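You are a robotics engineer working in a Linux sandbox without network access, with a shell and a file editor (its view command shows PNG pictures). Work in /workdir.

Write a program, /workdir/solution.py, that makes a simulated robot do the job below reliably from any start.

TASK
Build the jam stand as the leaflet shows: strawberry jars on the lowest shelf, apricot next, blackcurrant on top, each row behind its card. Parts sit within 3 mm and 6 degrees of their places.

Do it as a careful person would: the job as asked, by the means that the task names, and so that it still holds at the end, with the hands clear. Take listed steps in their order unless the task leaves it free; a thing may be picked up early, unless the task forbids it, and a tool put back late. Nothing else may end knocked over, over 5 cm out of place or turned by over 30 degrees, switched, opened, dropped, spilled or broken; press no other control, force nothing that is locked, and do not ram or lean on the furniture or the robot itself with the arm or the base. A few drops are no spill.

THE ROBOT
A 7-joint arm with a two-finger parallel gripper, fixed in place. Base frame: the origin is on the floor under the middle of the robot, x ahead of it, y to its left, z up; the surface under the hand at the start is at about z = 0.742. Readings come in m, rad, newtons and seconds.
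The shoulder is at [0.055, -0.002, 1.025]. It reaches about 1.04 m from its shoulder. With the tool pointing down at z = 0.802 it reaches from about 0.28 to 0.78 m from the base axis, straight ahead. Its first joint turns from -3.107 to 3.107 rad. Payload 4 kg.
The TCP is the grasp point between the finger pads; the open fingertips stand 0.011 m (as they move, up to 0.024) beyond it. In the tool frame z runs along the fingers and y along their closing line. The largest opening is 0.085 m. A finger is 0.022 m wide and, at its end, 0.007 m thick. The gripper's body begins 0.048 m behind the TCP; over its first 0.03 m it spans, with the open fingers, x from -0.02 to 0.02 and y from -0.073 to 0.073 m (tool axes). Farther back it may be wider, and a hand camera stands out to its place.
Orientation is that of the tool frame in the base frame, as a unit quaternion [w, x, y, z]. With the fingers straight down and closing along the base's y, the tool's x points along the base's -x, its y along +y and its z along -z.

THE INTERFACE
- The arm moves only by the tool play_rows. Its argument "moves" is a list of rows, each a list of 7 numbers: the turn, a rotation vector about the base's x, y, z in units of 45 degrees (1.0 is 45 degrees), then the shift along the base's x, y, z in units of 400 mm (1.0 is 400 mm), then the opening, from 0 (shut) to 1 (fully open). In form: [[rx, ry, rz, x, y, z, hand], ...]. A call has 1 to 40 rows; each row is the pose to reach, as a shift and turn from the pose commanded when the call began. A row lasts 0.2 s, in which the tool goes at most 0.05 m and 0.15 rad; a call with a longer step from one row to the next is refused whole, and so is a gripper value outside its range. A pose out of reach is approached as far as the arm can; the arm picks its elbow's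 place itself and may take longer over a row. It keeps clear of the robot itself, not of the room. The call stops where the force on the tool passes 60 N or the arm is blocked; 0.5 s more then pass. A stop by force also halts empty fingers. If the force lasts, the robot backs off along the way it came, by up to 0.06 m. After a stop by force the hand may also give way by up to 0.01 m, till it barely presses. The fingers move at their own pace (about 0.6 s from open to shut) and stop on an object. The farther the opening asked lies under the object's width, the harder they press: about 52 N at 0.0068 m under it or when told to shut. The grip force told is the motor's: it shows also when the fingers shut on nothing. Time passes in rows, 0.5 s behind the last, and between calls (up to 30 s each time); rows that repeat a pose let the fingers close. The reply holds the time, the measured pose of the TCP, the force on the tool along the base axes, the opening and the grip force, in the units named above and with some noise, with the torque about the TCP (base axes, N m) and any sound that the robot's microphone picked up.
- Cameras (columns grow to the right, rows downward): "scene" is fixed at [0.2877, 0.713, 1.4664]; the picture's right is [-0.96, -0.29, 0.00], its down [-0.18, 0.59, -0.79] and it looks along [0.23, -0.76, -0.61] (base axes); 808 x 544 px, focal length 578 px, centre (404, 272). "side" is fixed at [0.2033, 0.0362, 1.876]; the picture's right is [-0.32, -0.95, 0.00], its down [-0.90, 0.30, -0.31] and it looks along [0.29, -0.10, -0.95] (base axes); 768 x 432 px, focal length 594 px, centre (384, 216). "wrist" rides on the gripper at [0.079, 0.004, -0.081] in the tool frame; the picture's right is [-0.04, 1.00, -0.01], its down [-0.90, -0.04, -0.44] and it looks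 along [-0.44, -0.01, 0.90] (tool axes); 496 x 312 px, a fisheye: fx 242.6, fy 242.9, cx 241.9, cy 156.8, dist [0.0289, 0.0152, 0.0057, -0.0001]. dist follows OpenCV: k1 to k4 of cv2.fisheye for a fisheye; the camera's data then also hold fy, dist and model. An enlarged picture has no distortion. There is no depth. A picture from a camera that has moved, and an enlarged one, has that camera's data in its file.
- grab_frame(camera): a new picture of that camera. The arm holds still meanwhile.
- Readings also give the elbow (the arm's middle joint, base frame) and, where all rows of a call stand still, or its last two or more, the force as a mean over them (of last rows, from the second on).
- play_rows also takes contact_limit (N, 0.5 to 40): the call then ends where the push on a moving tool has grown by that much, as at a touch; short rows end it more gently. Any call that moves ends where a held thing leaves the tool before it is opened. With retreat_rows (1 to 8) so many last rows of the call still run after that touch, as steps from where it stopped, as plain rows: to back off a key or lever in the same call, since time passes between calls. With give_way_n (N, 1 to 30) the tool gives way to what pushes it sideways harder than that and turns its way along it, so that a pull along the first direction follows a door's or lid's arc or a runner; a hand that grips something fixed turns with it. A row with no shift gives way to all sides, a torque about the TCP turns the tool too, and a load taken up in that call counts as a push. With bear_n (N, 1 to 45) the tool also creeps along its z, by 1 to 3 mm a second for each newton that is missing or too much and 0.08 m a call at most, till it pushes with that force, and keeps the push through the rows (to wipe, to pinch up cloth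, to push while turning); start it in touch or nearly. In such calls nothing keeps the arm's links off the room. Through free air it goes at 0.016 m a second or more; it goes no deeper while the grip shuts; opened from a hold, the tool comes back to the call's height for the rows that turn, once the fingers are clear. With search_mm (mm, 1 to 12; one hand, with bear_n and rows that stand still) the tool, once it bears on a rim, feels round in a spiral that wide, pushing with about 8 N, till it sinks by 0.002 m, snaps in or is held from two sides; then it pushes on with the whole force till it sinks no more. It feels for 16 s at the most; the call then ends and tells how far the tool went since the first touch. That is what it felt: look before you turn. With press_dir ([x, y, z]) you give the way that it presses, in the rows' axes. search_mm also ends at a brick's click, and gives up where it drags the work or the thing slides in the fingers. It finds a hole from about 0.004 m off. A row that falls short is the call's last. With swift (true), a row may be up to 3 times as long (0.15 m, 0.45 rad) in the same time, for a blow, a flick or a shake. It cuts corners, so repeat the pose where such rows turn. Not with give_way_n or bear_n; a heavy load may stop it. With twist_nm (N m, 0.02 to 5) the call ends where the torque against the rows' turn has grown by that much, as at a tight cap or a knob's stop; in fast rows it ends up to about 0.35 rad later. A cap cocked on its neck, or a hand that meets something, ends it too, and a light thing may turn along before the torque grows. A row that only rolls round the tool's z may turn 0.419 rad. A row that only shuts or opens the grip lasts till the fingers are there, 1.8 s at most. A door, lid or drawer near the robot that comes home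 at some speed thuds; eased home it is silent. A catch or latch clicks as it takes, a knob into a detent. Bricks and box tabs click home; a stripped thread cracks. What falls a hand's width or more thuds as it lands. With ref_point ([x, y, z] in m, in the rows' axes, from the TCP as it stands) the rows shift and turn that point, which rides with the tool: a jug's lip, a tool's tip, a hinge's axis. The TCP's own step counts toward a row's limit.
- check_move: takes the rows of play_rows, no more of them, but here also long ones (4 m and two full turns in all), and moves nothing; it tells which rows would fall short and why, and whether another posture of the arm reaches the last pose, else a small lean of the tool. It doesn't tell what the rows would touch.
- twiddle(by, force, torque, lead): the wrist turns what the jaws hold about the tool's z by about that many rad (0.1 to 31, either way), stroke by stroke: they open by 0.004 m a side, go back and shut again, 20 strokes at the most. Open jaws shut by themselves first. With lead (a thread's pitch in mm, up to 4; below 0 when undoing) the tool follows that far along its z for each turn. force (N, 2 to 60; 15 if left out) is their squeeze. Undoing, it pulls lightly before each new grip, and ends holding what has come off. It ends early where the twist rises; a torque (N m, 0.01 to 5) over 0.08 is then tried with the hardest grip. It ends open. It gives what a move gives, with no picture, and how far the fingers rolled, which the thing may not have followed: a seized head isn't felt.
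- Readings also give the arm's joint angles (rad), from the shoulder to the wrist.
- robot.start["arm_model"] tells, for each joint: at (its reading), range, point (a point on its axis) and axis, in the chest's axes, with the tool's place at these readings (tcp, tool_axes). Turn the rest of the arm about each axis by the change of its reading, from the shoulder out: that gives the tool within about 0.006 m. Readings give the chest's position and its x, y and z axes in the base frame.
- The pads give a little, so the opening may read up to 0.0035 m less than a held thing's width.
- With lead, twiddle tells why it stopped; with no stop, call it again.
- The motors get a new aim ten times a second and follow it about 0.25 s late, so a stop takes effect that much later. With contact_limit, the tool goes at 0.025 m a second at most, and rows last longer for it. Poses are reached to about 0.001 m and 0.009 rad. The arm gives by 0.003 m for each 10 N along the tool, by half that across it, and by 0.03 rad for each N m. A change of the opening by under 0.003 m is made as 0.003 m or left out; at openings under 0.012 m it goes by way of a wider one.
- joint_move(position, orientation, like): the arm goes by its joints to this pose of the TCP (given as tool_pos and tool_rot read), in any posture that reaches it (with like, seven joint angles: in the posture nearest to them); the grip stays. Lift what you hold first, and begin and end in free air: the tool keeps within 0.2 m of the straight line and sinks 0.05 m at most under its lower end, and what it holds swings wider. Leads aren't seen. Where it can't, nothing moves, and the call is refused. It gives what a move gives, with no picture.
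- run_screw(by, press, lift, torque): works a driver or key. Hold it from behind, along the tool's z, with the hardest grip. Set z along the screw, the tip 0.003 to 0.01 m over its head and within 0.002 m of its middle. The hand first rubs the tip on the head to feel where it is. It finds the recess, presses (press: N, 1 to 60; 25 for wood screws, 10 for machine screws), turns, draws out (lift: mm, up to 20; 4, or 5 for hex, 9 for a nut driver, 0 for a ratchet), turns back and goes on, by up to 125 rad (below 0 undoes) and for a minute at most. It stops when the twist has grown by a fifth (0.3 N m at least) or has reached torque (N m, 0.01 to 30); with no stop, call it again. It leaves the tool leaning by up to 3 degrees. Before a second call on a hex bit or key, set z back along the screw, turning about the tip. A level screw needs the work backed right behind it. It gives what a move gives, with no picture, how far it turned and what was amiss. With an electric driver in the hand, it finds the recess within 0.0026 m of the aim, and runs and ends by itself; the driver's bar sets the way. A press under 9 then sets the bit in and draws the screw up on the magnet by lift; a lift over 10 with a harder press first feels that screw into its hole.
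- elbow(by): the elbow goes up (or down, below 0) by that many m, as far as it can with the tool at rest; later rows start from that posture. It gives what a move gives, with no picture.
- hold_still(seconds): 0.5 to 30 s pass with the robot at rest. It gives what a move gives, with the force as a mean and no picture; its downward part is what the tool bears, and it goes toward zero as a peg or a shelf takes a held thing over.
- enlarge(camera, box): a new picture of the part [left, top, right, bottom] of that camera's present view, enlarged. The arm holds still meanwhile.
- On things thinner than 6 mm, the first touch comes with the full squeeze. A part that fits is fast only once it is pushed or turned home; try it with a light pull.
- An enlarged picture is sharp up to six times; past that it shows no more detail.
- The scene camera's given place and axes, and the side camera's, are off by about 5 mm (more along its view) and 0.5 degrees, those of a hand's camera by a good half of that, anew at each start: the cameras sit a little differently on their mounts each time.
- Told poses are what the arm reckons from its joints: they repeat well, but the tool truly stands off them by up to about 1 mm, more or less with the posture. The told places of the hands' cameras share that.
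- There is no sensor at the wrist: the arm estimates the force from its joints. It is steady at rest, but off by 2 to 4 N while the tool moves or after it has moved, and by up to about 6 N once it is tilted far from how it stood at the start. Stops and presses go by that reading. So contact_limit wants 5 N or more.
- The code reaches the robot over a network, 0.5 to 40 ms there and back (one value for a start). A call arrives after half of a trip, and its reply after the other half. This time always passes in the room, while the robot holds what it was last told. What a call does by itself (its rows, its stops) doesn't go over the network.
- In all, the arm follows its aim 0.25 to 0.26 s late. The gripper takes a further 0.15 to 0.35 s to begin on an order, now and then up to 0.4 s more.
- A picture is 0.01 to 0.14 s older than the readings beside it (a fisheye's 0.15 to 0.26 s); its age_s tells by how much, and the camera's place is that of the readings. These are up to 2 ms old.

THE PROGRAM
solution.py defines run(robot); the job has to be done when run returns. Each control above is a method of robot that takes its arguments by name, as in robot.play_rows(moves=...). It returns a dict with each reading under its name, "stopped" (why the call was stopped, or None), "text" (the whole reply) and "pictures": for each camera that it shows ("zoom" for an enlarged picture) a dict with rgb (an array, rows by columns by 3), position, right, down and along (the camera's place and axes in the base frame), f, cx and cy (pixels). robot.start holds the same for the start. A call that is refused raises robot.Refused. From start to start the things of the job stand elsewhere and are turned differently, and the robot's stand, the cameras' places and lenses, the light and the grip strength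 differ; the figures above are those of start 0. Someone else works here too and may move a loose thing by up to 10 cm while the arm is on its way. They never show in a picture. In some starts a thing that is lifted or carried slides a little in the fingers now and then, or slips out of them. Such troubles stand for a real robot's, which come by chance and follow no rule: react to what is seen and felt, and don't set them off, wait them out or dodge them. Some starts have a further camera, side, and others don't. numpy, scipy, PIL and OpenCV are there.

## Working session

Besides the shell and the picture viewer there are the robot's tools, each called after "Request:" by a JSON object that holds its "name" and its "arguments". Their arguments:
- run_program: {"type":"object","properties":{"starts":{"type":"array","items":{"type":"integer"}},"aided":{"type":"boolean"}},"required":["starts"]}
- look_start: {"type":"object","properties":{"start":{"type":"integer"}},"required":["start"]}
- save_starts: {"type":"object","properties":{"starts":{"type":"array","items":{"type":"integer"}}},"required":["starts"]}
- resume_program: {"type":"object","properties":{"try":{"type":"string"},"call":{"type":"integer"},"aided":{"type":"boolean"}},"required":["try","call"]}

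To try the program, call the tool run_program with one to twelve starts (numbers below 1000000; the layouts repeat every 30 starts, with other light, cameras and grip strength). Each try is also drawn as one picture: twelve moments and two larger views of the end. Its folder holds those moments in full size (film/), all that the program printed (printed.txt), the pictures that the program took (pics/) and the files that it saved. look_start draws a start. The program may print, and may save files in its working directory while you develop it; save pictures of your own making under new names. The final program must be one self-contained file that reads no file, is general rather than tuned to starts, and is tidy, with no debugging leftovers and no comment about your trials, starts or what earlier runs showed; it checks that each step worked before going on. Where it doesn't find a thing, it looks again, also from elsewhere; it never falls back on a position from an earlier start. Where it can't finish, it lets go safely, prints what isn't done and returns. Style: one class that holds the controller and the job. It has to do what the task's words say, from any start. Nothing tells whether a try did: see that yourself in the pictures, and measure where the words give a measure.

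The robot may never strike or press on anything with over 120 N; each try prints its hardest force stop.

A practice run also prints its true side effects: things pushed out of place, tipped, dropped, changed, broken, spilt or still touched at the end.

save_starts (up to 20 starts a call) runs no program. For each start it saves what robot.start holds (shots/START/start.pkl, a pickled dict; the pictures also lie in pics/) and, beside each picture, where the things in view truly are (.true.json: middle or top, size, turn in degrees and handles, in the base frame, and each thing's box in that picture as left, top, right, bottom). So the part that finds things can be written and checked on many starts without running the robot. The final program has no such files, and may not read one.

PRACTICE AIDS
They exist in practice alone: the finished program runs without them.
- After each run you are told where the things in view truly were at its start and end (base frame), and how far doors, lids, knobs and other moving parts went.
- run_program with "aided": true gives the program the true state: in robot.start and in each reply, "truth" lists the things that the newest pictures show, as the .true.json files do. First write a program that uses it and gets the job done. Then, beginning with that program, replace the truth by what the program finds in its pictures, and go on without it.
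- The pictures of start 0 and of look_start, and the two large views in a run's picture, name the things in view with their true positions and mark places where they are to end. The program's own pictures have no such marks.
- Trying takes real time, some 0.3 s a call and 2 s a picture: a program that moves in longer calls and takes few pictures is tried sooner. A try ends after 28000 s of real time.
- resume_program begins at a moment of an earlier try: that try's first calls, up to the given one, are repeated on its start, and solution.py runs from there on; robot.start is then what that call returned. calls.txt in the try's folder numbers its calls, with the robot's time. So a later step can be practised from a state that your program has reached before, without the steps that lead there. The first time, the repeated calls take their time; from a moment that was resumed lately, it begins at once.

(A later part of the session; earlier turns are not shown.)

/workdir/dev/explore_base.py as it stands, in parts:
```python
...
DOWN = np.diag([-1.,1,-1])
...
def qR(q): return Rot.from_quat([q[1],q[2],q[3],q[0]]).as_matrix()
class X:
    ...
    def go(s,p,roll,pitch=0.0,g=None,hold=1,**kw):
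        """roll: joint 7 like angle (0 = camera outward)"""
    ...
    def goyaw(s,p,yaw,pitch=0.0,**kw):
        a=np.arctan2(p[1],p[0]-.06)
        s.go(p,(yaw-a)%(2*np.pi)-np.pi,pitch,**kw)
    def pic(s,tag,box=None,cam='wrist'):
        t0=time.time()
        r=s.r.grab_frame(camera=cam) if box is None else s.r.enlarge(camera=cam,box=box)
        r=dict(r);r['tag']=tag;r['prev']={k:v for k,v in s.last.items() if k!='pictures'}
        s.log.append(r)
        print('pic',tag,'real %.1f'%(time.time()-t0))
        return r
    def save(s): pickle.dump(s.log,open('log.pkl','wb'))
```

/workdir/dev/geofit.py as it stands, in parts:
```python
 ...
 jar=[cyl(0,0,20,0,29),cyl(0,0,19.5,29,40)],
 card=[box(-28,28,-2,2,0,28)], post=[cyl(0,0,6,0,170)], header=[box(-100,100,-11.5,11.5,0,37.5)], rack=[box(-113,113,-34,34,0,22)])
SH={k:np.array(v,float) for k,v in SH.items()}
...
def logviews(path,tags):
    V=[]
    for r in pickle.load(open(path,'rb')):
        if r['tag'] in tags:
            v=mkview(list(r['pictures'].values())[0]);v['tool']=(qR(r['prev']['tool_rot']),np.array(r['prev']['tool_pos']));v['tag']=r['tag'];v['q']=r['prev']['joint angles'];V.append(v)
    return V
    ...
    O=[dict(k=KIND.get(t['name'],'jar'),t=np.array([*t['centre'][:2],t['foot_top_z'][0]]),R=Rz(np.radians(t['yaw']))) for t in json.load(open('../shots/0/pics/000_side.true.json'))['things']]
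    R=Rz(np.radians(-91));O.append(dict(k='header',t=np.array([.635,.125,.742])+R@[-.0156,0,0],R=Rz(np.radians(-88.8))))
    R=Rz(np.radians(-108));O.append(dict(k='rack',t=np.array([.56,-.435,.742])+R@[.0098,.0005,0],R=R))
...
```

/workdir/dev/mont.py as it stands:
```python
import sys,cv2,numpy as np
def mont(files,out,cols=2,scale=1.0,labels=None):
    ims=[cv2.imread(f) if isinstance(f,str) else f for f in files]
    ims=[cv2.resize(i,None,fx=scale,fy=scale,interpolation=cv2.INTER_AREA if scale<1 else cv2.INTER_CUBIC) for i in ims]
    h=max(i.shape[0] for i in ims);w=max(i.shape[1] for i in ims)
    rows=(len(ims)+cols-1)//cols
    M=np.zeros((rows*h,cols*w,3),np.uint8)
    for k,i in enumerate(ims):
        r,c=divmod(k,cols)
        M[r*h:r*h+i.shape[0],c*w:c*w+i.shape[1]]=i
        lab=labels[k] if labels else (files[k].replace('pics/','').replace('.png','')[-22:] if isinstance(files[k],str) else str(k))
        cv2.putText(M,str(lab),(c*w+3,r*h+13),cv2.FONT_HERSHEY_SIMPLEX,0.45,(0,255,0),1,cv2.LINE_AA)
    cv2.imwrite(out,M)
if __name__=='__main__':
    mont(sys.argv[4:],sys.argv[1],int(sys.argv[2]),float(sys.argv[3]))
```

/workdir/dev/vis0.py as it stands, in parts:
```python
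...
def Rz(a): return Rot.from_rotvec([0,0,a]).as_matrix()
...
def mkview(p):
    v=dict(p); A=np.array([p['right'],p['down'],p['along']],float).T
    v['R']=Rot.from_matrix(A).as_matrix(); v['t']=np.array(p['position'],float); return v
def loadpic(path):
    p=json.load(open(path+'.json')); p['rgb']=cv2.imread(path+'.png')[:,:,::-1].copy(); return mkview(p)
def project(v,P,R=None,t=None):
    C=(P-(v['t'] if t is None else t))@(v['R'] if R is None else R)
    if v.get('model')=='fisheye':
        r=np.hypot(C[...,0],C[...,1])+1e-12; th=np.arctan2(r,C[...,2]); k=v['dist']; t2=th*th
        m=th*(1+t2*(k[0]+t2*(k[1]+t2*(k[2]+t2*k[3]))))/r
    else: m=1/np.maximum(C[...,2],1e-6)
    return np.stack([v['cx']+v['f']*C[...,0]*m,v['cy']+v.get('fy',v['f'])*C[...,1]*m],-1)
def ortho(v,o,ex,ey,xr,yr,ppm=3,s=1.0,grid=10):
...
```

View /workdir/dev/a.png

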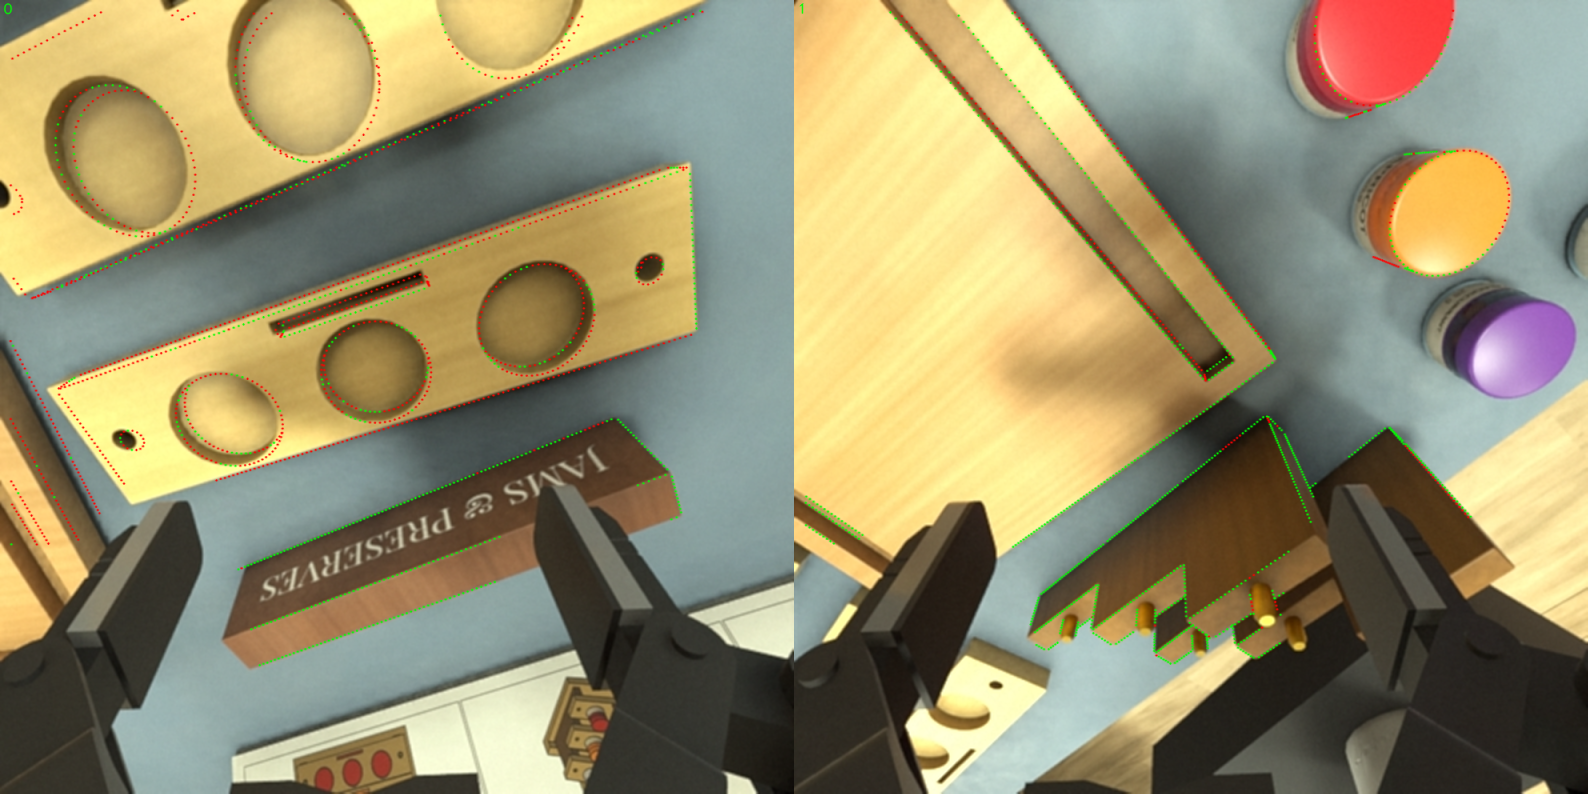

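```bash
cd /workdir/dev && sed -i 's/-11.5,11.5,0,37.5/-11,11,0,45/; s/R@\[-.0156,0,0\]/R@[-.0156,-.001,0]/' geofit.py && GAM=1.7 python3 geofit.py | tail -n +14 | grep -v 'side cyl\|x -' ; cat > t2.py <<'EOF'
from vis0 import *
a=loadpic('../shots/0/pics/000_side');b=loadpic('../shots/0/pics/000_scene')
def tri(*pp):
    A=0;B=0
    for v,p in pp:
        d=v['R']@[(p[0]-v['cx'])/v['f'],(p[1]-v['cy'])/v['f'],1];d/=np.linalg.norm(d);M=np.eye(3)-np.outer(d,d);A=A+M;B=B+M@v['t']
    return np.linalg.solve(A,B)
P=[tri((a,p),(b,q)) for p,q in [((143,186),(155,479)),((341,126),(278,271)),((309,-11),(189,167))]]
print(np.round(P,3),np.linalg.norm(P[0]-P[1]),np.linalg.norm(P[2]-P[1]))
def rect(t,n=60):
    R=Rz(np.radians(t['yaw']))[:2,:2];h=np.array(t['size'][:2])/2;u=np.linspace(-1,1,n);o=np.ones(n)
    if 'jam jar' in t['name']: return t['centre'][:2]+h[0]*np.c_[np.cos(u*np.pi),np.sin(u*np.pi)]
    return t['centre'][:2]+(np.vstack([np.c_[u,o],np.c_[u,-o],np.c_[o,u],np.c_[-o,u]])*h)@R.T
from scipy.spatial.distance import cdist
for s in range(30):
    T=json.load(open(f'../shots/{s}/pics/000_side.true.json'))['things'];out=[]
    for nm in('jar shelf','stepped side'):
        g=[]
        for t in T:
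            if t['name']==nm:
                R=Rz(np.radians(t['yaw']))[:2,:2];k=int(nm=='jar shelf')
                pts=np.array([t['centre'][:2]+R[:,k]*sg*t['size'][k]/2+R[:,1-k]*u for sg in(-1,1) for u in(-.011,.011)])
                g.append(int(1000*min(cdist(pts,rect(u,200)).min() for u in T if u is not t)))
        out.append(g)
    out.append(int(1000*min(cdist(rect(t),rect(u)).min() for t in T if 'jam jar' in t['name'] for u in T if u is not t)))
    for t in T:
        if t['name']=='flavour card':
            c=t['centre'];out.append((round(float(np.hypot(c[0]-.06,c[1])),3),int(abs((np.degrees(np.arctan2(c[1],c[0]-.06))-t['yaw']+90)%180-90))))
    print(s,*out)
EOF
python3 t2.py
```

```text
13 2 64134 med 0.116 s 1.0156 z0 0.7436 [1.02 1.17 0.92] [0.003 0.17  0.054] [-0.5  -0.5  -0.57 -0.61]
base box 1 x 0.00+-125.00 y 0.00+-110.06 z 0.00..17.50
base box 1 x 0.00+-125.00 y 98.04+-12.02 z 17.50..31.65
base cyl -1 x 69.99+-6.18 y 97.96+-6.18 z 7.52..31.65
side box 1 x 0.00+-7.26 y -60.01+-30.00 z -0.00..29.41
side box 1 x 0.00+-7.26 y 0.00+-30.01 z -0.00..57.44
side box 1 x 0.00+-7.26 y 59.85+-29.83 z -0.00..85.55
shelf box 1 x 0.00+-118.04 y -0.00+-29.15 z -0.00..13.49
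shelf cyl -1 x 103.00+-4.58 y 0.02+-4.58 z 0.00..13.49
shelf cyl -1 x 61.92+-20.94 y 5.51+-20.94 z 4.33..13.49
jar cyl 1 x 0.00+-20.07 y -0.00+-20.07 z 0.00..29.00
view dev rms [0.26 0.26 0.41] [0.024 0.027 0.041]
base [ 0.5056 -0.1141  0.7436] [-0.4 -0.1  1.6] [-107.35   -0.     -0.  ] in rack 
side [ 0.2881 -0.1111  0.7436] [ 0.1 -0.1  1.6] [171.14  -0.     0.  ] in rack 
post [ 0.5874 -0.3522  0.747 ] [ 0.4 -0.2 -0. ] [-29.    -0.04  -0.06] in rack [-95.2   0.1   3.3]
41 shelf  [-2.2  -0.41  1.55] [-0.044  0.057 -0.018]
[[ 0.768  0.366  0.734]
 [ 0.759 -0.052  0.791]
 [ 0.924 -0.064  0.986]] 0.42272481663325084 0.2562386556374186
0 [16, 16, 36] [40, 37] 15 (0.705, 63) (0.651, 64)
1 [33, 23, 23] [55, 44] 19 (0.656, 40) (0.602, 38)
2 [16, 15, 59] [46, 46] 27 (0.699, 36) (0.646, 39)
3 [28, 24, 44] [36, 27] 42 (0.764, 51) (0.75, 47)
4 [36, 36, 47] [59, 54] 22 (0.692, 55) (0.751, 55)
5 [29, 25, 27] [35, 44] 24 (0.669, 43) (0.716, 39)
6 [30, 31, 32] [64, 81] 26 (0.748, 77) (0.701, 79)
7 [66, 57, 56] [40, 30] 32 (0.616, 55) (0.634, 60)
8 [35, 22, 21] [48, 40] 29 (0.713, 41) (0.721, 45)
9 [43, 38, 36] [54, 56] 20 (0.664, 86) (0.617, 88)
10 [37, 38, 38] [45, 35] 21 (0.67, 38) (0.676, 43)
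11 [38, 19, 19] [32, 21] 17 (0.678, 64) (0.708, 68)
12 [17, 18, 16] [53, 0] 27 (0.616, 53) (0.675, 52)
13 [25, 26, 64] [30, 45] 25 (0.715, 46) (0.726, 50)
14 [57, 33, 35] [78, 58] 46 (0.718, 76) (0.734, 71)
15 [49, 33, 38] [35, 32] 17 (0.638, 63) (0.611, 69)
16 [30, 30, 29] [67, 37] 21 (0.671, 81) (0.684, 75)
17 [28, 28, 50] [45, 19] 25 (0.76, 51) (0.719, 55)
18 [36, 24, 24] [57, 50] 46 (0.76, 38) (0.76, 34)
19 [41, 42, 36] [36, 36] 16 (0.747, 75) (0.699, 77)
20 [38, 35, 113] [53, 45] 26 (0.656, 74) (0.706, 73)
21 [21, 32, 41] [42, 23] 27 (0.664, 63) (0.715, 62)
22 [47, 22, 25] [21, 25] 19 (0.597, 69) (0.621, 63)
23 [28, 37, 55] [34, 17] 22 (0.693, 71) (0.718, 66)
24 [32, 33, 32] [88, 35] 29 (0.709, 41) (0.716, 45)
25 [19, 20, 31] [38, 40] 21 (0.681, 74) (0.702, 69)
26 [32, 24, 24] [101, 72] 26 (0.653, 77) (0.702, 75)
27 [44, 36, 35] [24, 24] 16 (0.712, 64) (0.687, 60)
28 [56, 55, 75] [45, 44] 18 (0.592, 55) (0.61, 60)
29 [49, 35, 36] [30, 30] 14 (0.712, 82) (0.725, 76)
```

```bash
cd /workdir/dev; python3 - <<'EOF'
import json
for s in (12,):
    for t in json.load(open(f'../shots/{s}/pics/000_side.true.json'))['things'][:4]: print(t)
EOF
cat > t3.py <<'EOF'
from vis0 import *
from geofit import logviews
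from mont import mont
V=logviews('../runs/005_start0/log.pkl',['shelf'])
R=Rz(np.radians(-88.7))
ims=[ortho(V[k],[.635,.14,.7436+h],R[:,0],R[:,1],(-110,110),(-20,20),3,1.016) for h in(.035,.04) for k in(2,3,4)]
mont(ims,'a.png',1)
a=cv2.imread('../shots/12/pics/000_side.png')[140:370,300:520];b=cv2.imread('../shots/12/pics/000_scene.png')[200:430,340:560]
mont([cv2.imread('a.png'),np.vstack([cv2.resize(x,None,fx=1.55,fy=1.55) for x in(a,b)])],'a.png',2)
EOF
python3 t3.py
```

```text
{'name': 'jam stand base', 'centre': [0.366, 0.396, 0.748], 'size': [0.268, 0.236, 0.034], 'yaw': 47.0, 'tilt': 0, 'foot_top_z': [0.731, 0.765], 'box': [337, 159, 476, 303]}
{'name': 'stepped side', 'centre': [0.211, 0.25, 0.784], 'size': [0.016, 0.193, 0.106], 'yaw': -134.0, 'tilt': 0, 'foot_top_z': [0.731, 0.837], 'box': [353, 329, 468, 352]}
{'name': 'sign post', 'centre': [0.543, 0.316, 0.828], 'size': [0.013, 0.013, 0.182], 'yaw': -13.0, 'tilt': 0, 'foot_top_z': [0.736, 0.919], 'box': [492, 150, 517, 193]}
{'name': 'stepped side', 'centre': [0.253, 0.306, 0.784], 'size': [0.016, 0.193, 0.106], 'yaw': -132.0, 'tilt': 0, 'foot_top_z': [0.731, 0.837], 'box': [346, 286, 458, 315]}
```

View /workdir/dev/a.png

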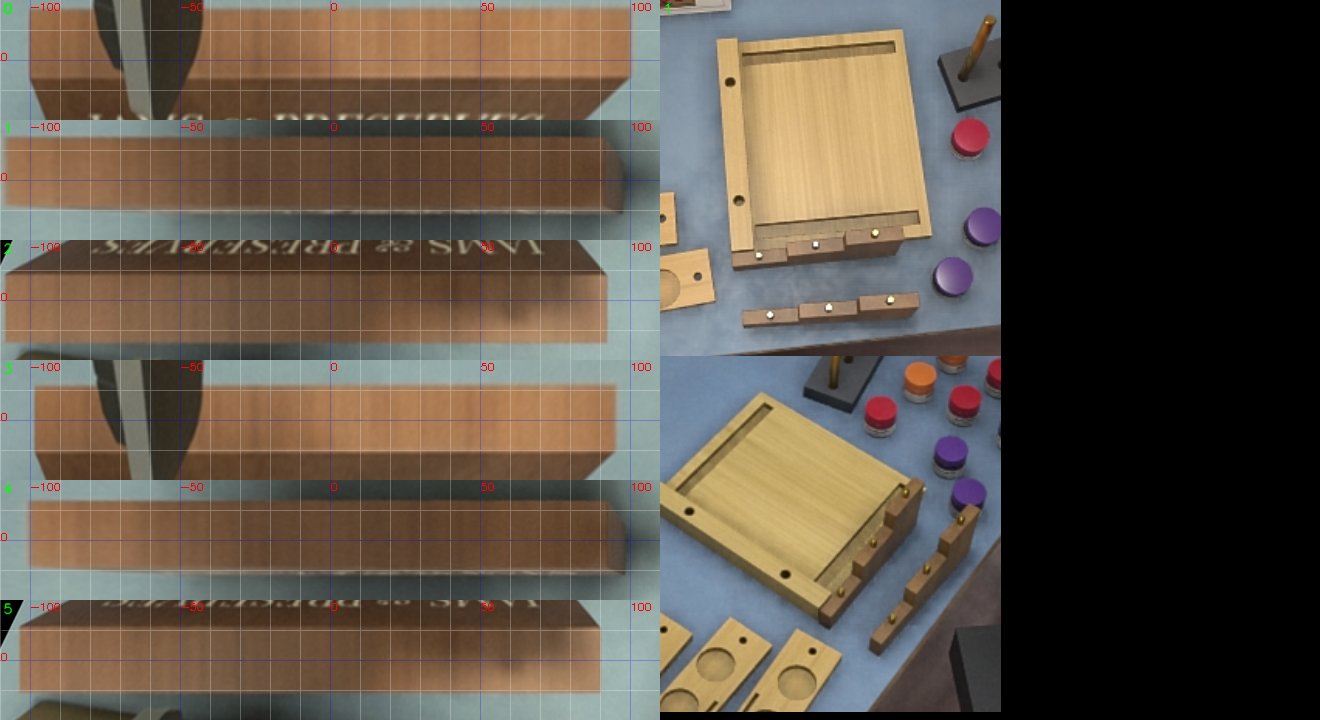

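```bash
cd /workdir/dev && sed -i 's/-11,11,0,45/-11,11,0,40/; s/R@\[-.0156,-.001,0\]/R@[-.0195,-.0003,0]/' geofit.py && GAM=2.2 python3 geofit.py | tail -n +14 | grep 'med\|header\|view\|^[0-9]'
cd /workdir && cat dev/explore_base.py > solution.py; cat >> solution.py <<'EOF'
def run(robot):
    x=X(robot)
    c=robot.start['pictures']['scene']
    def box(P,h):
        d=P-c['position'];u=c['cx']+c['f']*(d@c['right'])/(d@c['along']);v=c['cy']+c['f']*(d@c['down'])/(d@c['along'])
        return [int(u-h*1.48),int(v-h),int(u+h*1.48),int(v+h)]
    x.goyaw([0.4,-0.1,1.05],0.5)
    for g in (0.75,0.47,0.15):
        x.goyaw([0.42,0.1,1.0],1.86,-0.66,g=g,hold=4); print(g,x.last['grip_width'],x.last['grasp_force'])
        x.pic('grip',box(x.p-0.06*x.R[:,2],80),'scene')
    x.goyaw([0.42,0.1,1.0],1.86,0,g=.3)
    def extra(r): return {k:v for k,v in r.items() if k not in robot.start and 'allow' not in k}
    def jm(p,roll):
        a=np.arctan2(p[1],p[0]-.06);R=Rz(a+roll+np.pi)@DOWN;q=Rot.from_matrix(R).as_quat()
        t0=time.time()
        r=robot.joint_move(position=list(map(float,p)),orientation=[float(q[3]),*map(float,q[:3])],like=[float(a),.4,0,1.6,0,1.14,roll])
        x.p=np.array(p,float);x.R=R;x.roll=roll;x.pitch=0;x.last=r
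        print('jm',r['time'],'real %.1f'%(time.time()-t0),((np.array(r['tool_pos'])-x.p)*1000).round(1),r['joint angles'],extra(r))
    jm([.45,-.2,1.0],2.4); jm([.45,-.2,1.0],-2.4); jm([.35,.35,1.0],-2.4)
    def rows(P,g,**kw):
        rr=[[*map(float,Rot.from_matrix(R@x.R.T).as_rotvec()/(np.pi/4)),*map(float,(q-x.p)/.4),g] for q,R in P]
        x.last=robot.play_rows(moves=rr,**kw);x.p,x.R=P[-1];return x.last
    for p,roll in (([.5,-.1,.93],1.0),([.65,-.1,.9],-2.0),([.45,.15,.9],0.0),([.55,.2,.9],2.5)):
        x.go(p,roll,g=.3);R=x.R.copy();p=np.array(p);e=np.zeros(6)
        for dz in (.03,.036,.040,.042,.042,.042,.044,.048,.054):
            t=p-[0,0,dz]
            r=rows([(t+e[:3],Rot.from_rotvec(e[3:]).as_matrix()@R)],.3)
            d=np.r_[t-r['tool_pos'],Rot.from_matrix(R@qR(r['tool_rot']).T).as_rotvec()]
            print('  dz',dz,r['time'],(d[:3]*1000).round(1),np.degrees(d[3:]).round(2),r['contact_force'])
            if dz<.043: e+=d*0.8
    x.go([.45,.37,.9],0,g=.3);x.go([.45,.37,.78],0,g=.3);R=x.R.copy()
    for lim,st in ((6,.002),(8,.005),(6,.001)):
        p=np.array([.45,.37,.775]);rows([(p,R)],.3);print('before',x.last['time'],x.last['tool_pos'],x.last['contact_force'])
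        r=rows([(p-[0,0,d],R) for d in np.arange(st,.0201,st)],.3,contact_limit=lim);print(lim,st,r['time'],r['stopped'],r['tool_pos'],r['contact_force'],r['moment'],extra(r))
        x.p=np.array(r['tool_pos'])
        r=rows([(x.p,R)]*2,.3);print('  still',r['tool_pos'],r['contact_force'],extra(r))
        r=rows([(x.p+[0,0,.005],R)]*1,.3);print('  up5',r['tool_pos'],r['contact_force'])
    x.save()
EOF
```

```text
13 2 63839 med 0.119 s 1.0152 z0 0.7435 [1.01 1.2  0.82] [0.    0.172 0.053] [-0.5  -0.5  -0.56 -0.62]
header box 1 x -0.00+-99.71 y -0.00+-10.85 z 0.00..41.72
view dev rms [0.27 0.3  0.43] [0.023 0.026 0.042]
41 shelf  [-2.59 -0.31  1.51] [-0.063  0.04   0.   ]
```

Request:
{"name": "run_program", "arguments": {"starts": [0]}}

```text
start 0: the program ran to its end; ended at 106 s after 65 calls; force stops 0; side effects: none; picture: runs/006_start0/film.png
truly, at the start (base frame, m): jam stand base middle [0.506, -0.114, 0.758], turned -107.0 degrees; stepped side middle [0.288, -0.111, 0.792], turned 171.0 degrees; sign post middle [0.587, -0.352, 0.834], turned -29.0 degrees; stepped side middle [0.351, -0.082, 0.792], turned 168.0 degrees; sign post middle [0.571, -0.4, 0.834], turned -97.0 degrees; jar shelf middle [0.377, 0.185, 0.749], turned -94.0 degrees; flavour card middle [0.564, -0.493, 0.767], turned -108.0 degrees; strawberry jam jar middle [0.344, -0.449, 0.762], turned -80.0 degrees; strawberry jam jar middle [0.48, -0.408, 0.762], turned -101.0 degrees; strawberry jam jar middle [0.411, -0.305, 0.762], turned 79.0 degrees; jar shelf middle [0.452, 0.178, 0.749], turned -94.0 degrees; flavour card middle [0.532, -0.448, 0.767], turned -108.0 degrees; apricot jam jar middle [0.354, -0.28, 0.762], turned -76.0 degrees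; apricot jam jar middle [0.398, -0.434, 0.762], turned -108.0 degrees; apricot jam jar middle [0.397, -0.516, 0.762], turned -83.0 degrees; jar shelf middle [0.547, 0.156, 0.749], turned -96.0 degrees
truly, at the end (base frame, m): jam stand base middle [0.506, -0.114, 0.758], turned -107.0 degrees; stepped side middle [0.288, -0.111, 0.792], turned 171.0 degrees; sign post middle [0.587, -0.352, 0.834], turned -29.0 degrees; stepped side middle [0.351, -0.082, 0.792], turned 168.0 degrees; sign post middle [0.571, -0.4, 0.834], turned -97.0 degrees; jar shelf middle [0.377, 0.185, 0.749], turned -94.0 degrees; flavour card middle [0.564, -0.493, 0.767], turned -108.0 degrees; strawberry jam jar middle [0.344, -0.449, 0.762], turned -80.0 degrees; strawberry jam jar middle [0.48, -0.408, 0.762], turned -101.0 degrees; strawberry jam jar middle [0.411, -0.305, 0.762], turned 79.0 degrees; jar shelf middle [0.452, 0.178, 0.749], turned -94.0 degrees; flavour card middle [0.532, -0.448, 0.767], turned -108.0 degrees; apricot jam jar middle [0.354, -0.28, 0.762], turned -76.0 degrees; apricot jam jar middle [0.398, -0.434, 0.762], turned -108.0 degrees; apricot jam jar middle [0.397, -0.516, 0.762], turned -83.0 degrees; jar shelf middle [0.547, 0.156, 0.749], turned -96.0 degrees
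 0.3] [0.   0.   0.15] [0.9, 0.3, 2.1]
  dz 0.04 83.1 [0.3 0.1 0. ] [-0.01 -0.11 -0.31] [0.7, 0.1, 1.9]
  dz 0.042 83.8 [-0.8 -0.2 -0.2] [0.   0.   0.15] [0.2, 0.5, 1.8]
  dz 0.042 84.5 [ 0.1  0.3 -0.1] [0.   0.   0.15] [0.5, 0.6, 1.5]
  dz 0.042 85.2 [ 0.   0.3 -0.3] [ 0.    0.   -0.31] [0.3, 0.8, 1.1]
  dz 0.044 85.9 [ 0.1 -0.2  0.3] [0.   0.   0.15] [0.6, 0.9, 2.4]
  dz 0.048 86.7 [ 0.3 -0.4  0.5] [0.   0.   0.15] [0.8, 1.1, 1.8]
  dz 0.054 87.4 [ 0.  -0.4  0.7] [0.   0.   0.15] [0.3, 0.0, 1.7]
go 17 rows real 2.9 t 91.3 err [ 0.1 -0.2  0.2] [ 0.11  0.04 -0.06] F [0.9, -1.2, 0.4] None [0.609, 0.684, -0.258, 1.384, 0.18, 1.098, -0.136] []
go 4 rows real 1.1 t 92.6 err [-0.1 -0.3 -0.6] [0.06 0.15 0.05] F [-0.4, 0.3, 2.6] None [0.618, 0.853, -0.237, 1.499, 0.243, 0.82, -0.185] []
before 93.3 [0.4499, 0.3695, 0.7751] [-0.4, -0.2, 3.1]
6 0.002 95.4 stopped in row 8: the force on the tool changed by as much as was asked; the commanded pose now lies on the row's line, as far along as the tool got [0.4495, 0.3694, 0.7661] [-0.8, 0.0, 3.6] [-0.01, 0.02, -0.01] {'stopped in row 8': "the force on the tool changed by as much as was asked; the commanded pose now lies on the row's line, as far along as the tool got"}
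  still [0.4497, 0.3696, 0.7661] [-0.5, 0.3, 2.8] {'mean force': [-0.41, 0.36, 2.83]}
  up5 [0.4505, 0.3695, 0.7711] [-0.8, 0.3, 1.4]
before 97.8 [0.4505, 0.3711, 0.7746] [-0.8, -0.9, 2.0]
8 0.005 99.1 stopped in row 4: the force on the tool changed by as much as was asked; the commanded pose now lies on the row's line, as far along as the tool got [0.4504, 0.3703, 0.7659] [-1.0, -0.5, 3.5] [-0.02, -0.02, 0.05] {'stopped in row 4': "the force on the tool changed by as much as was asked; the commanded pose now lies on the row's line, as far along as the tool got"}
  still [0.4507, 0.3704, 0.7659] [-0.5, -0.4, 2.6] {'mean force': [-0.66, -0.35, 2.84]}
  up5 [0.4506, 0.3702, 0.7711] [-0.5, -0.4, 1.5]
before 101.5 [0.4506, 0.3701, 0.7753] [-0.4, 0.0, 1.5]
6 0.001 104.7 stopped in row 13: the force on the tool changed by as much as was asked; the commanded pose now lies on the row's line, as far along as the tool got [0.4501, 0.3697, 0.766] [-0.8, 0.2, 2.6] [-0.1, -0.1, 0.07] {'stopped in row 13': "the force on the tool changed by as much as was asked; the commanded pose now lies on the row's line, as far along as the tool got"}
  still [0.4502, 0.3698, 0.766] [-0.4, 0.3, 2.2] {'mean force': [-0.49, 0.3, 2.17]}
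  up5 [0.4497, 0.3703, 0.7711] [-0.2, 0.6, 0.6]
```

```bash
cd /workdir && grep 'jm\|dz\|^0' runs/006_start0/printed.txt | cut -c1-200 | head -36; cd dev; cat > t4.py <<'EOF'
from vis0 import *
from geofit import logviews
from mont import mont
V=logviews('../runs/006_start0/log.pkl',['grip'])
ims=[ortho(v,v['tool'][1],v['tool'][0][:,1],-v['tool'][0][:,2],(-90,90),(-40,130),3,1) for v in V]
mont(ims,'a.png',3)
L=pickle.load(open('../runs/005_start0/log.pkl','rb'))
for r in L:
    if r['tag']=='shelf':
        v=mkview(r['pictures']['zoom']);R=qR(r['prev']['tool_rot']);print((v['t']-r['prev']['tool_pos'])@R,v['f'],v['cx'],v['age_s'],r['prev']['joint angles'])
EOF
python3 t4.py
```

```text
0.75 0.0639 0.1
0.47 0.0399 0.1
0.15 0.0132 0.0
jm 24.2 real 9.4 [-0.4  0.   0.3] [-0.517, 0.351, -0.052, 1.58, 0.016, 1.213, 2.389] {}
jm 38.6 real 10.9 [-0.2 -0.2 -0.1] [-0.44, 0.347, 0.051, 1.585, -0.017, 1.208, -2.375] {}
jm 42.8 real 3.4 [ 0.2  0.4 -0.4] [0.915, 0.386, 0.056, 1.525, -0.021, 1.232, -2.374] {}
  dz 0.03 47.6 [-0.2  0.2  0.6] [-0.06 -0.15 -0.07] [-0.7, 0.8, 2.9]
  dz 0.036 48.3 [ 0.5 -0.8 -0.1] [-0.06 -0.15 -0.03] [-0.4, 0.5, 3.7]
  dz 0.04 49.0 [0.3 0.7 0.1] [-0.06 -0.15 -0.03] [-0.4, -0.2, 3.5]
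  dz 0.042 49.8 [-0.8 -0.3 -1. ] [ 0.25  0.6  -0.07] [-1.0, -0.6, 3.5]
  dz 0.042 50.5 [ 0.4 -0.1  0.4] [-0.06 -0.15  0.08] [-1.0, 0.1, 3.1]
  dz 0.042 51.2 [0.1 0.  0.1] [ 0.04 -0.11  0.08] [-0.9, 0.1, 2.9]
  dz 0.044 51.9 [ 0.1 -0.1 -0.6] [ 0.04 -0.11  0.08] [-0.9, 0.0, 2.9]
  dz 0.048 52.6 [-0.4  0.  -0.2] [ 0.04 -0.11  0.08] [-0.6, 0.3, 2.1]
  dz 0.054 53.4 [-0.4  0.2 -0.1] [ 0.04 -0.11  0.08] [-0.3, -0.1, 2.4]
  dz 0.03 59.3 [-0.2  0.3 -0.3] [0.05 0.15 0.25] [-0.6, 0.6, 0.7]
  dz 0.036 60.1 [-0.3 -0.2  0.3] [-0.05  0.1  -0.26] [-0.6, 0.4, 1.9]
  dz 0.04 60.8 [ 0.5 -0.1  0.4] [ 0.01 -0.26 -0.01] [-0.8, 0.8, 2.0]
  dz 0.042 61.5 [ 0.5  0.  -0.7] [ 0.05 -0.1  -0.01] [-0.9, 0.9, 1.8]
  dz 0.042 62.2 [-0.4 -0.2  0.7] [ 0.11 -0.2  -0.01] [-0.9, 0.4, 1.6]
  dz 0.042 62.9 [-0.3 -0.3 -0.8] [-0.16  0.3  -0.01] [-0.4, 0.5, 1.6]
  dz 0.044 63.7 [-0.2  0.2  0.2] [-0.01  0.26 -0.01] [0.0, 0.4, 2.3]
  dz 0.048 64.4 [0.4 0.3 0.9] [-0.11  0.2  -0.01] [0.9, 0.1, 1.8]
  dz 0.054 65.1 [0.1 0.2 0.3] [ 0.05 -0.1  -0.01] [-0.1, 0.8, 1.8]
  dz 0.03 70.5 [ 0.3 -0.2  0. ] [ 0.    0.   -0.17] [-0.8, 0.0, 1.8]
  dz 0.036 71.2 [0.2 0.2 0.3] [ 0.02 -0.11 -0.05] [-1.6, -0.1, 2.0]
  dz 0.04 71.9 [-0.1  0.   0.1] [ 0.02 -0.11 -0.05] [-1.1, 0.6, 2.2]
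  dz 0.042 72.6 [ 0.  -0.2 -0.3] [ 0.    0.   -0.05] [-1.3, 0.6, 1.9]
  dz 0.042 73.4 [-0.1 -0.2 -0.3] [ 0.    0.   -0.05] [-1.5, 0.6, 2.0]
  dz 0.042 74.1 [-0.1 -0.3 -0.3] [0.   0.   0.42] [-1.1, 0.6, 2.0]
  dz 0.044 74.8 [-0.6  0.8  0. ] [ 0.    0.   -0.17] [-1.1, 0.6, 2.0]
  dz 0.048 75.5 [0.  0.9 0.9] [ 0.    0.   -0.05] [-0.3, 0.5, 3.0]
  dz 0.054 76.2 [0.2 0.8 0.2] [ 0.02 -0.11 -0.05] [-0.3, 0.2, 2.2]
  dz 0.03 81.5 [-0.4  0.1 -0.1] [0.   0.   0.15] [0.7, -0.5, 0.8]
  dz 0.036 82.3 [0.5 0.1 0.3] [0.   0.   0.15] [0.9, 0.3, 2.1]
  dz 0.04 83.1 [0.3 0.1 0. ] [-0.01 -0.11 -0.31] [0.7, 0.1, 1.9]
[ 0.07950527  0.00494953 -0.08142865] 288.3 239.3 0.174 [0.454, 0.55, 0.04, 1.862, -0.028, 0.73, -0.438]
[ 0.0796666   0.00487867 -0.08128334] 288.3 239.3 0.177 [0.148, 0.593, -0.401, 1.848, 0.321, 0.763, 0.82]
[ 0.07981359  0.00449309 -0.08121461] 288.3 239.3 0.16 [-0.108, 0.833, -0.705, 1.51, 0.597, 1.018, 1.99]
[ 0.07978056  0.00465659 -0.08121791] 288.3 239.3 0.181 [0.386, 0.82, 0.398, 1.346, -0.337, 1.04, -1.473]
[ 0.07943272  0.00483671 -0.08132022] 288.3 239.3 0.162 [0.216, 0.853, 0.028, 1.218, -0.019, 1.073, -0.236]
```

View /workdir/dev/a.png

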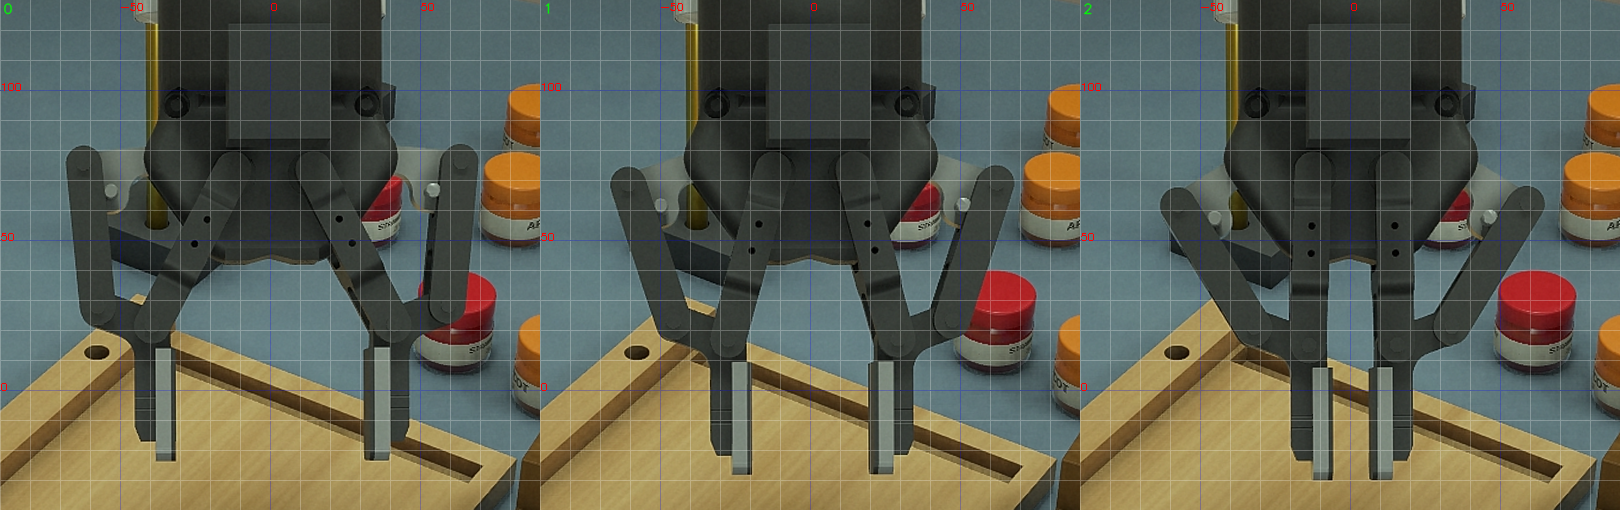

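```bash
cd /workdir && cat dev/explore_base.py > solution.py; cat >> solution.py <<'EOF'
def run(robot):
    x=X(robot)
    def rows(P,g,**kw):
        rr=[[*map(float,Rot.from_matrix(R@x.R.T).as_rotvec()/(np.pi/4)),*map(float,(q-x.p)/.4),g] for q,R in P]
        x.last=robot.play_rows(moves=rr,**kw);x.p,x.R=P[-1];return x.last
    D=[]
    x.go([.4,-.1,1.03],-2.0,g=.3)
    x.go([.5203,-.1004,.93],-1.0,g=.3);R=x.R.copy();p=x.p.copy()
    def rec(tag,pic):
        c=robot.grab_frame(camera='wrist')['pictures']['wrist'] if pic else None
        if c: c={k:v for k,v in c.items() if k!='rgb'}
        D.append((tag,x.p.copy(),x.R.copy(),{k:v for k,v in x.last.items()},c))
    rec('ref',True)
    for ax in (0,1):
        for k in [*range(1,13),*range(11,-1,-1)]:
            rows([(p+np.eye(3)[ax]*.0002*k,R)],.3);rec('t%d'%ax,False)
    for k in range(11):
        q=p+[.0002*k,.0002*k,0]
        rows([(q+[0,0,.02],R),(q+[0,0,.02],R),(q+[0,0,.01],R),(q,R)],.3);rec('down',False)
    for ax in (2,1):
        for k in [*range(1,11),*range(8,-1,-2)]:
            rows([(p,Rot.from_rotvec(np.eye(3)[ax]*np.radians(.1*k)).as_matrix()@R)],.3);rec('r%d'%ax,True)
    for k in range(8):
        rows([(p,Rz(.1)@R)],.3)
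        rows([(p,Rz(np.radians(.1*k))@R)],.3);rec('swing',True)
    pickle.dump(D,open('log.pkl','wb'))
EOF
cd dev; sed 's/^    R=Rz(np.radians(-91));O.append/    #/' geofit.py > g2.py; GAM=2.2 python3 g2.py | tail -n +14 | grep 'med\|view\|^[0-9]'
```

```text
13 2 60880 med 0.116 s 1.0151 z0 0.7433 [0.99 1.14 1.04] [0.01  0.176 0.053] [-0.5  -0.5  -0.57 -0.63]
view dev rms [0.25 0.32 0.33] [0.027 0.024 0.04 ]
41 shelf  [-2.36 -0.15  0.65] [-0.     0.09   0.019]
```

Request:
{"name": "run_program", "arguments": {"starts": [0]}}

```text
start 0: the program ran to its end; ended at 88 s after 146 calls; force stops 0; side effects: none; picture: runs/007_start0/film.png
truly, at the start (base frame, m): jam stand base middle [0.506, -0.114, 0.758], turned -107.0 degrees; stepped side middle [0.288, -0.111, 0.792], turned 171.0 degrees; sign post middle [0.587, -0.352, 0.834], turned -29.0 degrees; stepped side middle [0.351, -0.082, 0.792], turned 168.0 degrees; sign post middle [0.571, -0.4, 0.834], turned -97.0 degrees; jar shelf middle [0.377, 0.185, 0.749], turned -94.0 degrees; flavour card middle [0.564, -0.493, 0.767], turned -108.0 degrees; strawberry jam jar middle [0.344, -0.449, 0.762], turned -80.0 degrees; strawberry jam jar middle [0.48, -0.408, 0.762], turned -101.0 degrees; strawberry jam jar middle [0.411, -0.305, 0.762], turned 79.0 degrees; jar shelf middle [0.452, 0.178, 0.749], turned -94.0 degrees; flavour card middle [0.532, -0.448, 0.767], turned -108.0 degrees; apricot jam jar middle [0.354, -0.28, 0.762], turned -76.0 degrees; apricot jam jar middle [0.398, -0.434, 0.762], turned -108.0 degrees; apricot jam jar middle [0.397, -0.516, 0.762], turned -83.0 degrees; jar shelf middle [0.547, 0.156, 0.749], turned -96.0 degrees
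truly, at the end (base frame, m): jam stand base middle [0.506, -0.114, 0.758], turned -107.0 degrees; stepped side middle [0.288, -0.111, 0.792], turned 171.0 degrees; sign post middle [0.587, -0.352, 0.834], turned -29.0 degrees; stepped side middle [0.351, -0.082, 0.792], turned 168.0 degrees; sign post middle [0.571, -0.4, 0.834], turned -97.0 degrees; jar shelf middle [0.377, 0.185, 0.749], turned -94.0 degrees; flavour card middle [0.564, -0.493, 0.767], turned -108.0 degrees; strawberry jam jar middle [0.344, -0.449, 0.762], turned -80.0 degrees; strawberry jam jar middle [0.48, -0.408, 0.762], turned -101.0 degrees; strawberry jam jar middle [0.411, -0.305, 0.762], turned 79.0 degrees; jar shelf middle [0.452, 0.178, 0.749], turned -94.0 degrees; flavour card middle [0.532, -0.448, 0.767], turned -108.0 degrees; apricot jam jar middle [0.354, -0.28, 0.762], turned -76.0 degrees; apricot jam jar middle [0.398, -0.434, 0.762], turned -108.0 degrees; apricot jam jar middle [0.397, -0.516, 0.762], turned -83.0 degrees; jar shelf middle [0.547, 0.156, 0.749], turned -96.0 degrees
go 10 rows real 2.1 t 2.7 err [-0.5  0.3  0. ] [-0.26  0.01 -0.09] F [0.5, 0.5, 1.5] None [-0.618, 0.155, -0.386, 1.758, 0.066, 1.241, -2.073] []
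go 9 rows real 1.9 t 5.0 err [-0.5  0.3 -0.2] [ 0.07  0.09 -0.04] F [-1.1, 0.7, 2.2] None [-0.569, 0.557, -0.548, 1.587, 0.316, 1.087, -1.276] []
```

```bash
cd /workdir/dev && cat > t5.py <<'EOF'
from vis0 import *
import glob
D=pickle.load(open(sorted(glob.glob('../runs/*/log.pkl'))[-1],'rb'))
_,p0,R0,r0,c0=D[0];C0=mkview(c0)
out={}
for tag,p,R,r,c in D:
    if tag[0]=='t': a=int(tag[1]);s='%.1f>%.1f'%((p-p0)[a]*1e3,(r['tool_pos']-p0)[a]*1e3)
    elif tag=='down': s='%.1f>%s'%((p-p0)[0]*1e3,((r['tool_pos']-p0)*1e3).round(1))
    else: s='%.1f>%s'%(np.degrees(Rot.from_matrix(R@R0.T).magnitude()),np.degrees(Rot.from_matrix(mkview(c)['R']@C0['R'].T).as_rotvec()).round(2))
    out.setdefault(tag,[]).append(' '.join(s.split()))
for k,v in out.items(): print(k,'  '.join(v))
EOF
python3 t5.py
```

```text
ref 0.0>[0. 0. 0.]
t0 0.2>0.4  0.4>0.2  0.6>0.2  0.8>0.2  1.0>1.1  1.2>0.9  1.4>1.0  1.6>1.0  1.8>1.0  2.0>2.4  2.2>2.3  2.4>2.3  2.2>2.3  2.0>2.3  1.8>2.3  1.6>1.8  1.4>1.8  1.2>1.8  1.0>0.6  0.8>0.7  0.6>0.7  0.4>0.7  0.2>0.7  0.0>-0.4
t1 0.2>0.4  0.4>0.5  0.6>0.5  0.8>0.5  1.0>0.5  1.2>1.6  1.4>1.6  1.6>1.6  1.8>1.6  2.0>1.6  2.2>1.6  2.4>2.5  2.2>2.4  2.0>1.5  1.8>1.6  1.6>1.6  1.4>1.6  1.2>1.6  1.0>1.6  0.8>0.5  0.6>0.7  0.4>0.6  0.2>0.7  0.0>-0.8
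down 0.0>[-0.5 0.1 0.2]  0.2>[0. 0.4 0.4]  0.4>[ 0.2 0.8 -0.6]  0.6>[ 0.5 0.8 -0.2]  0.8>[0.8 1.1 0.2]  1.0>[ 0.6 1. -0.6]  1.2>[ 0.5 0.9 -0.3]  1.4>[ 1. 1.2 -0.2]  1.6>[1.8 1.5 0.6]  1.8>[1.7 1.4 0.5]  2.0>[ 2.2 2.2 -0.1]
r2 0.1>[-0.01 -0.05 -0.12]  0.2>[-0.02 -0.04 0.38]  0.3>[-0.01 -0.04 0.38]  0.4>[-0.02 -0.04 0.38]  0.5>[-0.01 -0.05 0.38]  0.6>[-0.02 -0.06 0.91]  0.7>[-0.01 -0.04 0.89]  0.8>[-0.01 -0.05 0.89]  0.9>[-0.01 -0.05 0.89]  1.0>[-0.01 -0.05 0.89]  0.8>[-0.01 -0.05 0.89]  0.6>[-0.01 -0.05 0.89]  0.4>[-0.02 -0.03 0.37]  0.2>[-0.02 -0.05 0.38]  0.0>[-0.02 -0.04 0.39]
r1 0.1>[-0.01 -0.04 0.39]  0.2>[-0.02 -0.04 0.38]  0.3>[-0.02 -0.04 0.39]  0.4>[-0.16 0.42 -0.11]  0.5>[-0.17 0.42 -0.11]  0.6>[-0.17 0.42 -0.11]  0.7>[-0.17 0.42 -0.11]  0.8>[-0.17 0.42 -0.11]  0.9>[-0.31 0.93 -0.13]  1.0>[-0.31 0.9 -0.13]  0.8>[-0.31 0.9 -0.13]  0.6>[-0.18 0.39 -0.12]  0.4>[-0.18 0.43 -0.12]  0.2>[-0.17 0.44 -0.12]  0.0>[-0.01 -0.04 -0.14]
swing 0.0>[ 0.05 -0.07 0.28]  0.1>[ 0.07 -0.08 0.13]  0.2>[ 0.02 -0.15 0.36]  0.3>[ 0.07 -0.08 0.53]  0.4>[ 0.09 -0.07 0.58]  0.5>[ 0.16 -0.08 0.5 ]  0.6>[ 0.14 -0.05 0.84]  0.7>[ 0.16 -0.05 0.85]
```

```bash
cd /workdir/dev && cat > t6.py <<'EOF'
from vis0 import *
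from geofit import logviews
from mont import mont
V=logviews('../runs/005_start0/log.pkl',['shelf'])
R=Rz(np.radians(-96.18))
ims=[ortho(V[k],[.5466,.1558,.7574],R[:,0],R[:,1],(-130,170),(-120,40),2,1.016) for k in(1,2,3,4)]
mont(ims,'a.png',2)
EOF
python3 t6.py
```

```text
(no output)
```

View /workdir/dev/a.png

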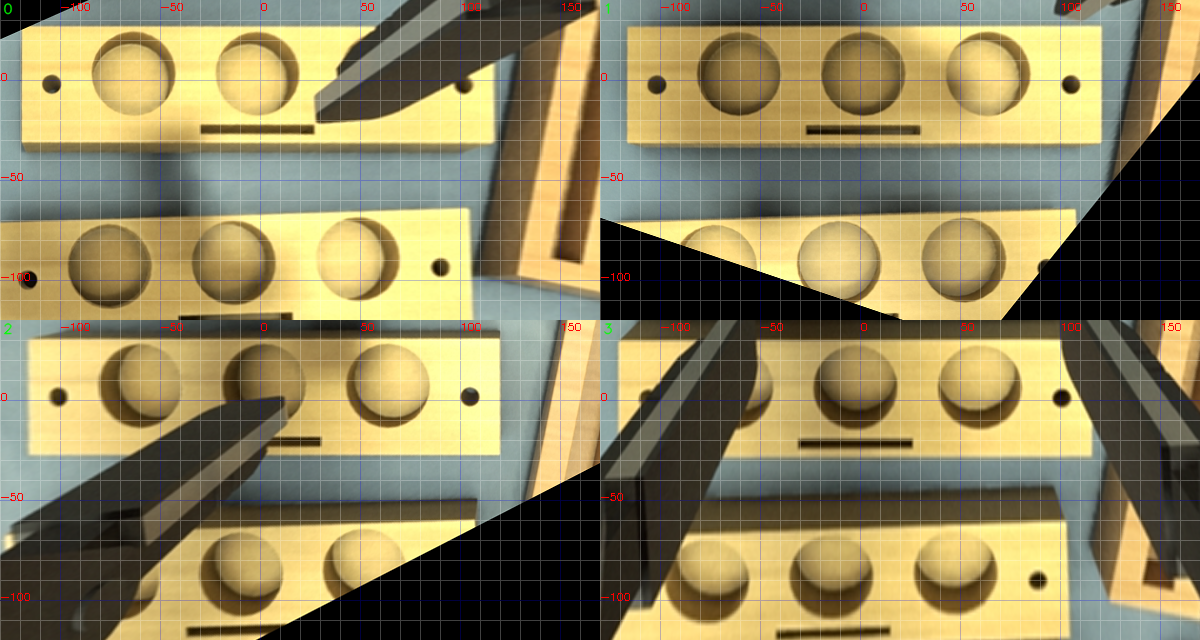

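```bash
cd /workdir && df -h . | tail -1
cat > dev/t7.py <<'EOF'
from vis0 import *
for s in range(30):
    d=pickle.load(open(f'../shots/{s}/start.pkl','rb'));v=mkview(d['pictures']['scene'])
    a,r=np.meshgrid(np.radians(np.arange(-130,131,1.)),np.arange(.3,.8,.02))
    P=np.stack([.06+r*np.cos(a),r*np.sin(a),0*r+.742],-1);uv=project(v,P).astype(np.float32)
    c=cv2.remap(cv2.blur(v['rgb'],(3,3)),uv[...,0],uv[...,1],cv2.INTER_LINEAR).astype(float)+1
    b=np.log(np.sqrt(c[...,1]*c[...,2])/c[...,0]);b[c.min(-1)<25]=0
    m=b>np.percentile(b,90)*.55
    az=[np.degrees(np.arctan2(t['centre'][1],t['centre'][0]-.06)) for t in json.load(open(f'../shots/{s}/pics/000_side.true.json'))['things']]
    col=np.degrees(a[0][m.mean(0)>.15])
    print(s,round(np.percentile(b,90),2),np.percentile(np.degrees(a[m]),[2,98]).round(),'things',round(min(az)),round(max(az)),end=' | ' if s%2==0 else '\n')
EOF
cd dev && python3 t7.py
```

```text
/dev/vda        252G  1.7G   80G   3% /
0 0.24 [-76.  46.] things -58 30 | 1 0.2 [-59.  61.] things -43 45
2 0.06 [-78.  41.] things -67 40 | 3 0.23 [-32.  84.] things -21 65
4 0.23 [ -4. 111.] things 0 95 | 5 0.16 [  1. 116.] things 12 94
6 0.17 [  1. 106.] things 21 91 | 7 0.13 [-66.  57.] things -47 49
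8 0.22 [-77.  42.] things -65 26 | 9 0.15 [ -2. 109.] things 5 90
10 0.13 [-54.  68.] things -45 55 | 11 0.19 [-64.  65.] things -56 32
12 0.25 [ -7. 104.] things 4 91 | 13 0.24 [-73.  56.] things -55 42
14 0.12 [  0. 105.] things 9 92 | 15 0.16 [-102.   89.] things -7 77
16 0.25 [ -2. 108.] things 7 91 | 17 0.15 [-50.  72.] things -42 46
18 0.18 [-62.  59.] things -47 43 | 19 0.11 [  4. 103.] things 8 84
20 0.21 [-18.  98.] things -4 87 | 21 0.18 [  1. 108.] things 19 102
22 0.15 [-59.  63.] things -49 52 | 23 0.13 [ -9. 105.] things 10 91
24 0.15 [-48.  77.] things -42 57 | 25 0.11 [-27.  90.] things -13 79
26 0.2 [-12.  92.] things 3 79 | 27 0.17 [-13. 103.] things 6 75
28 0.11 [-68.  56.] things -59 47 | 29 0.26 [  1. 103.] things 12 85
```

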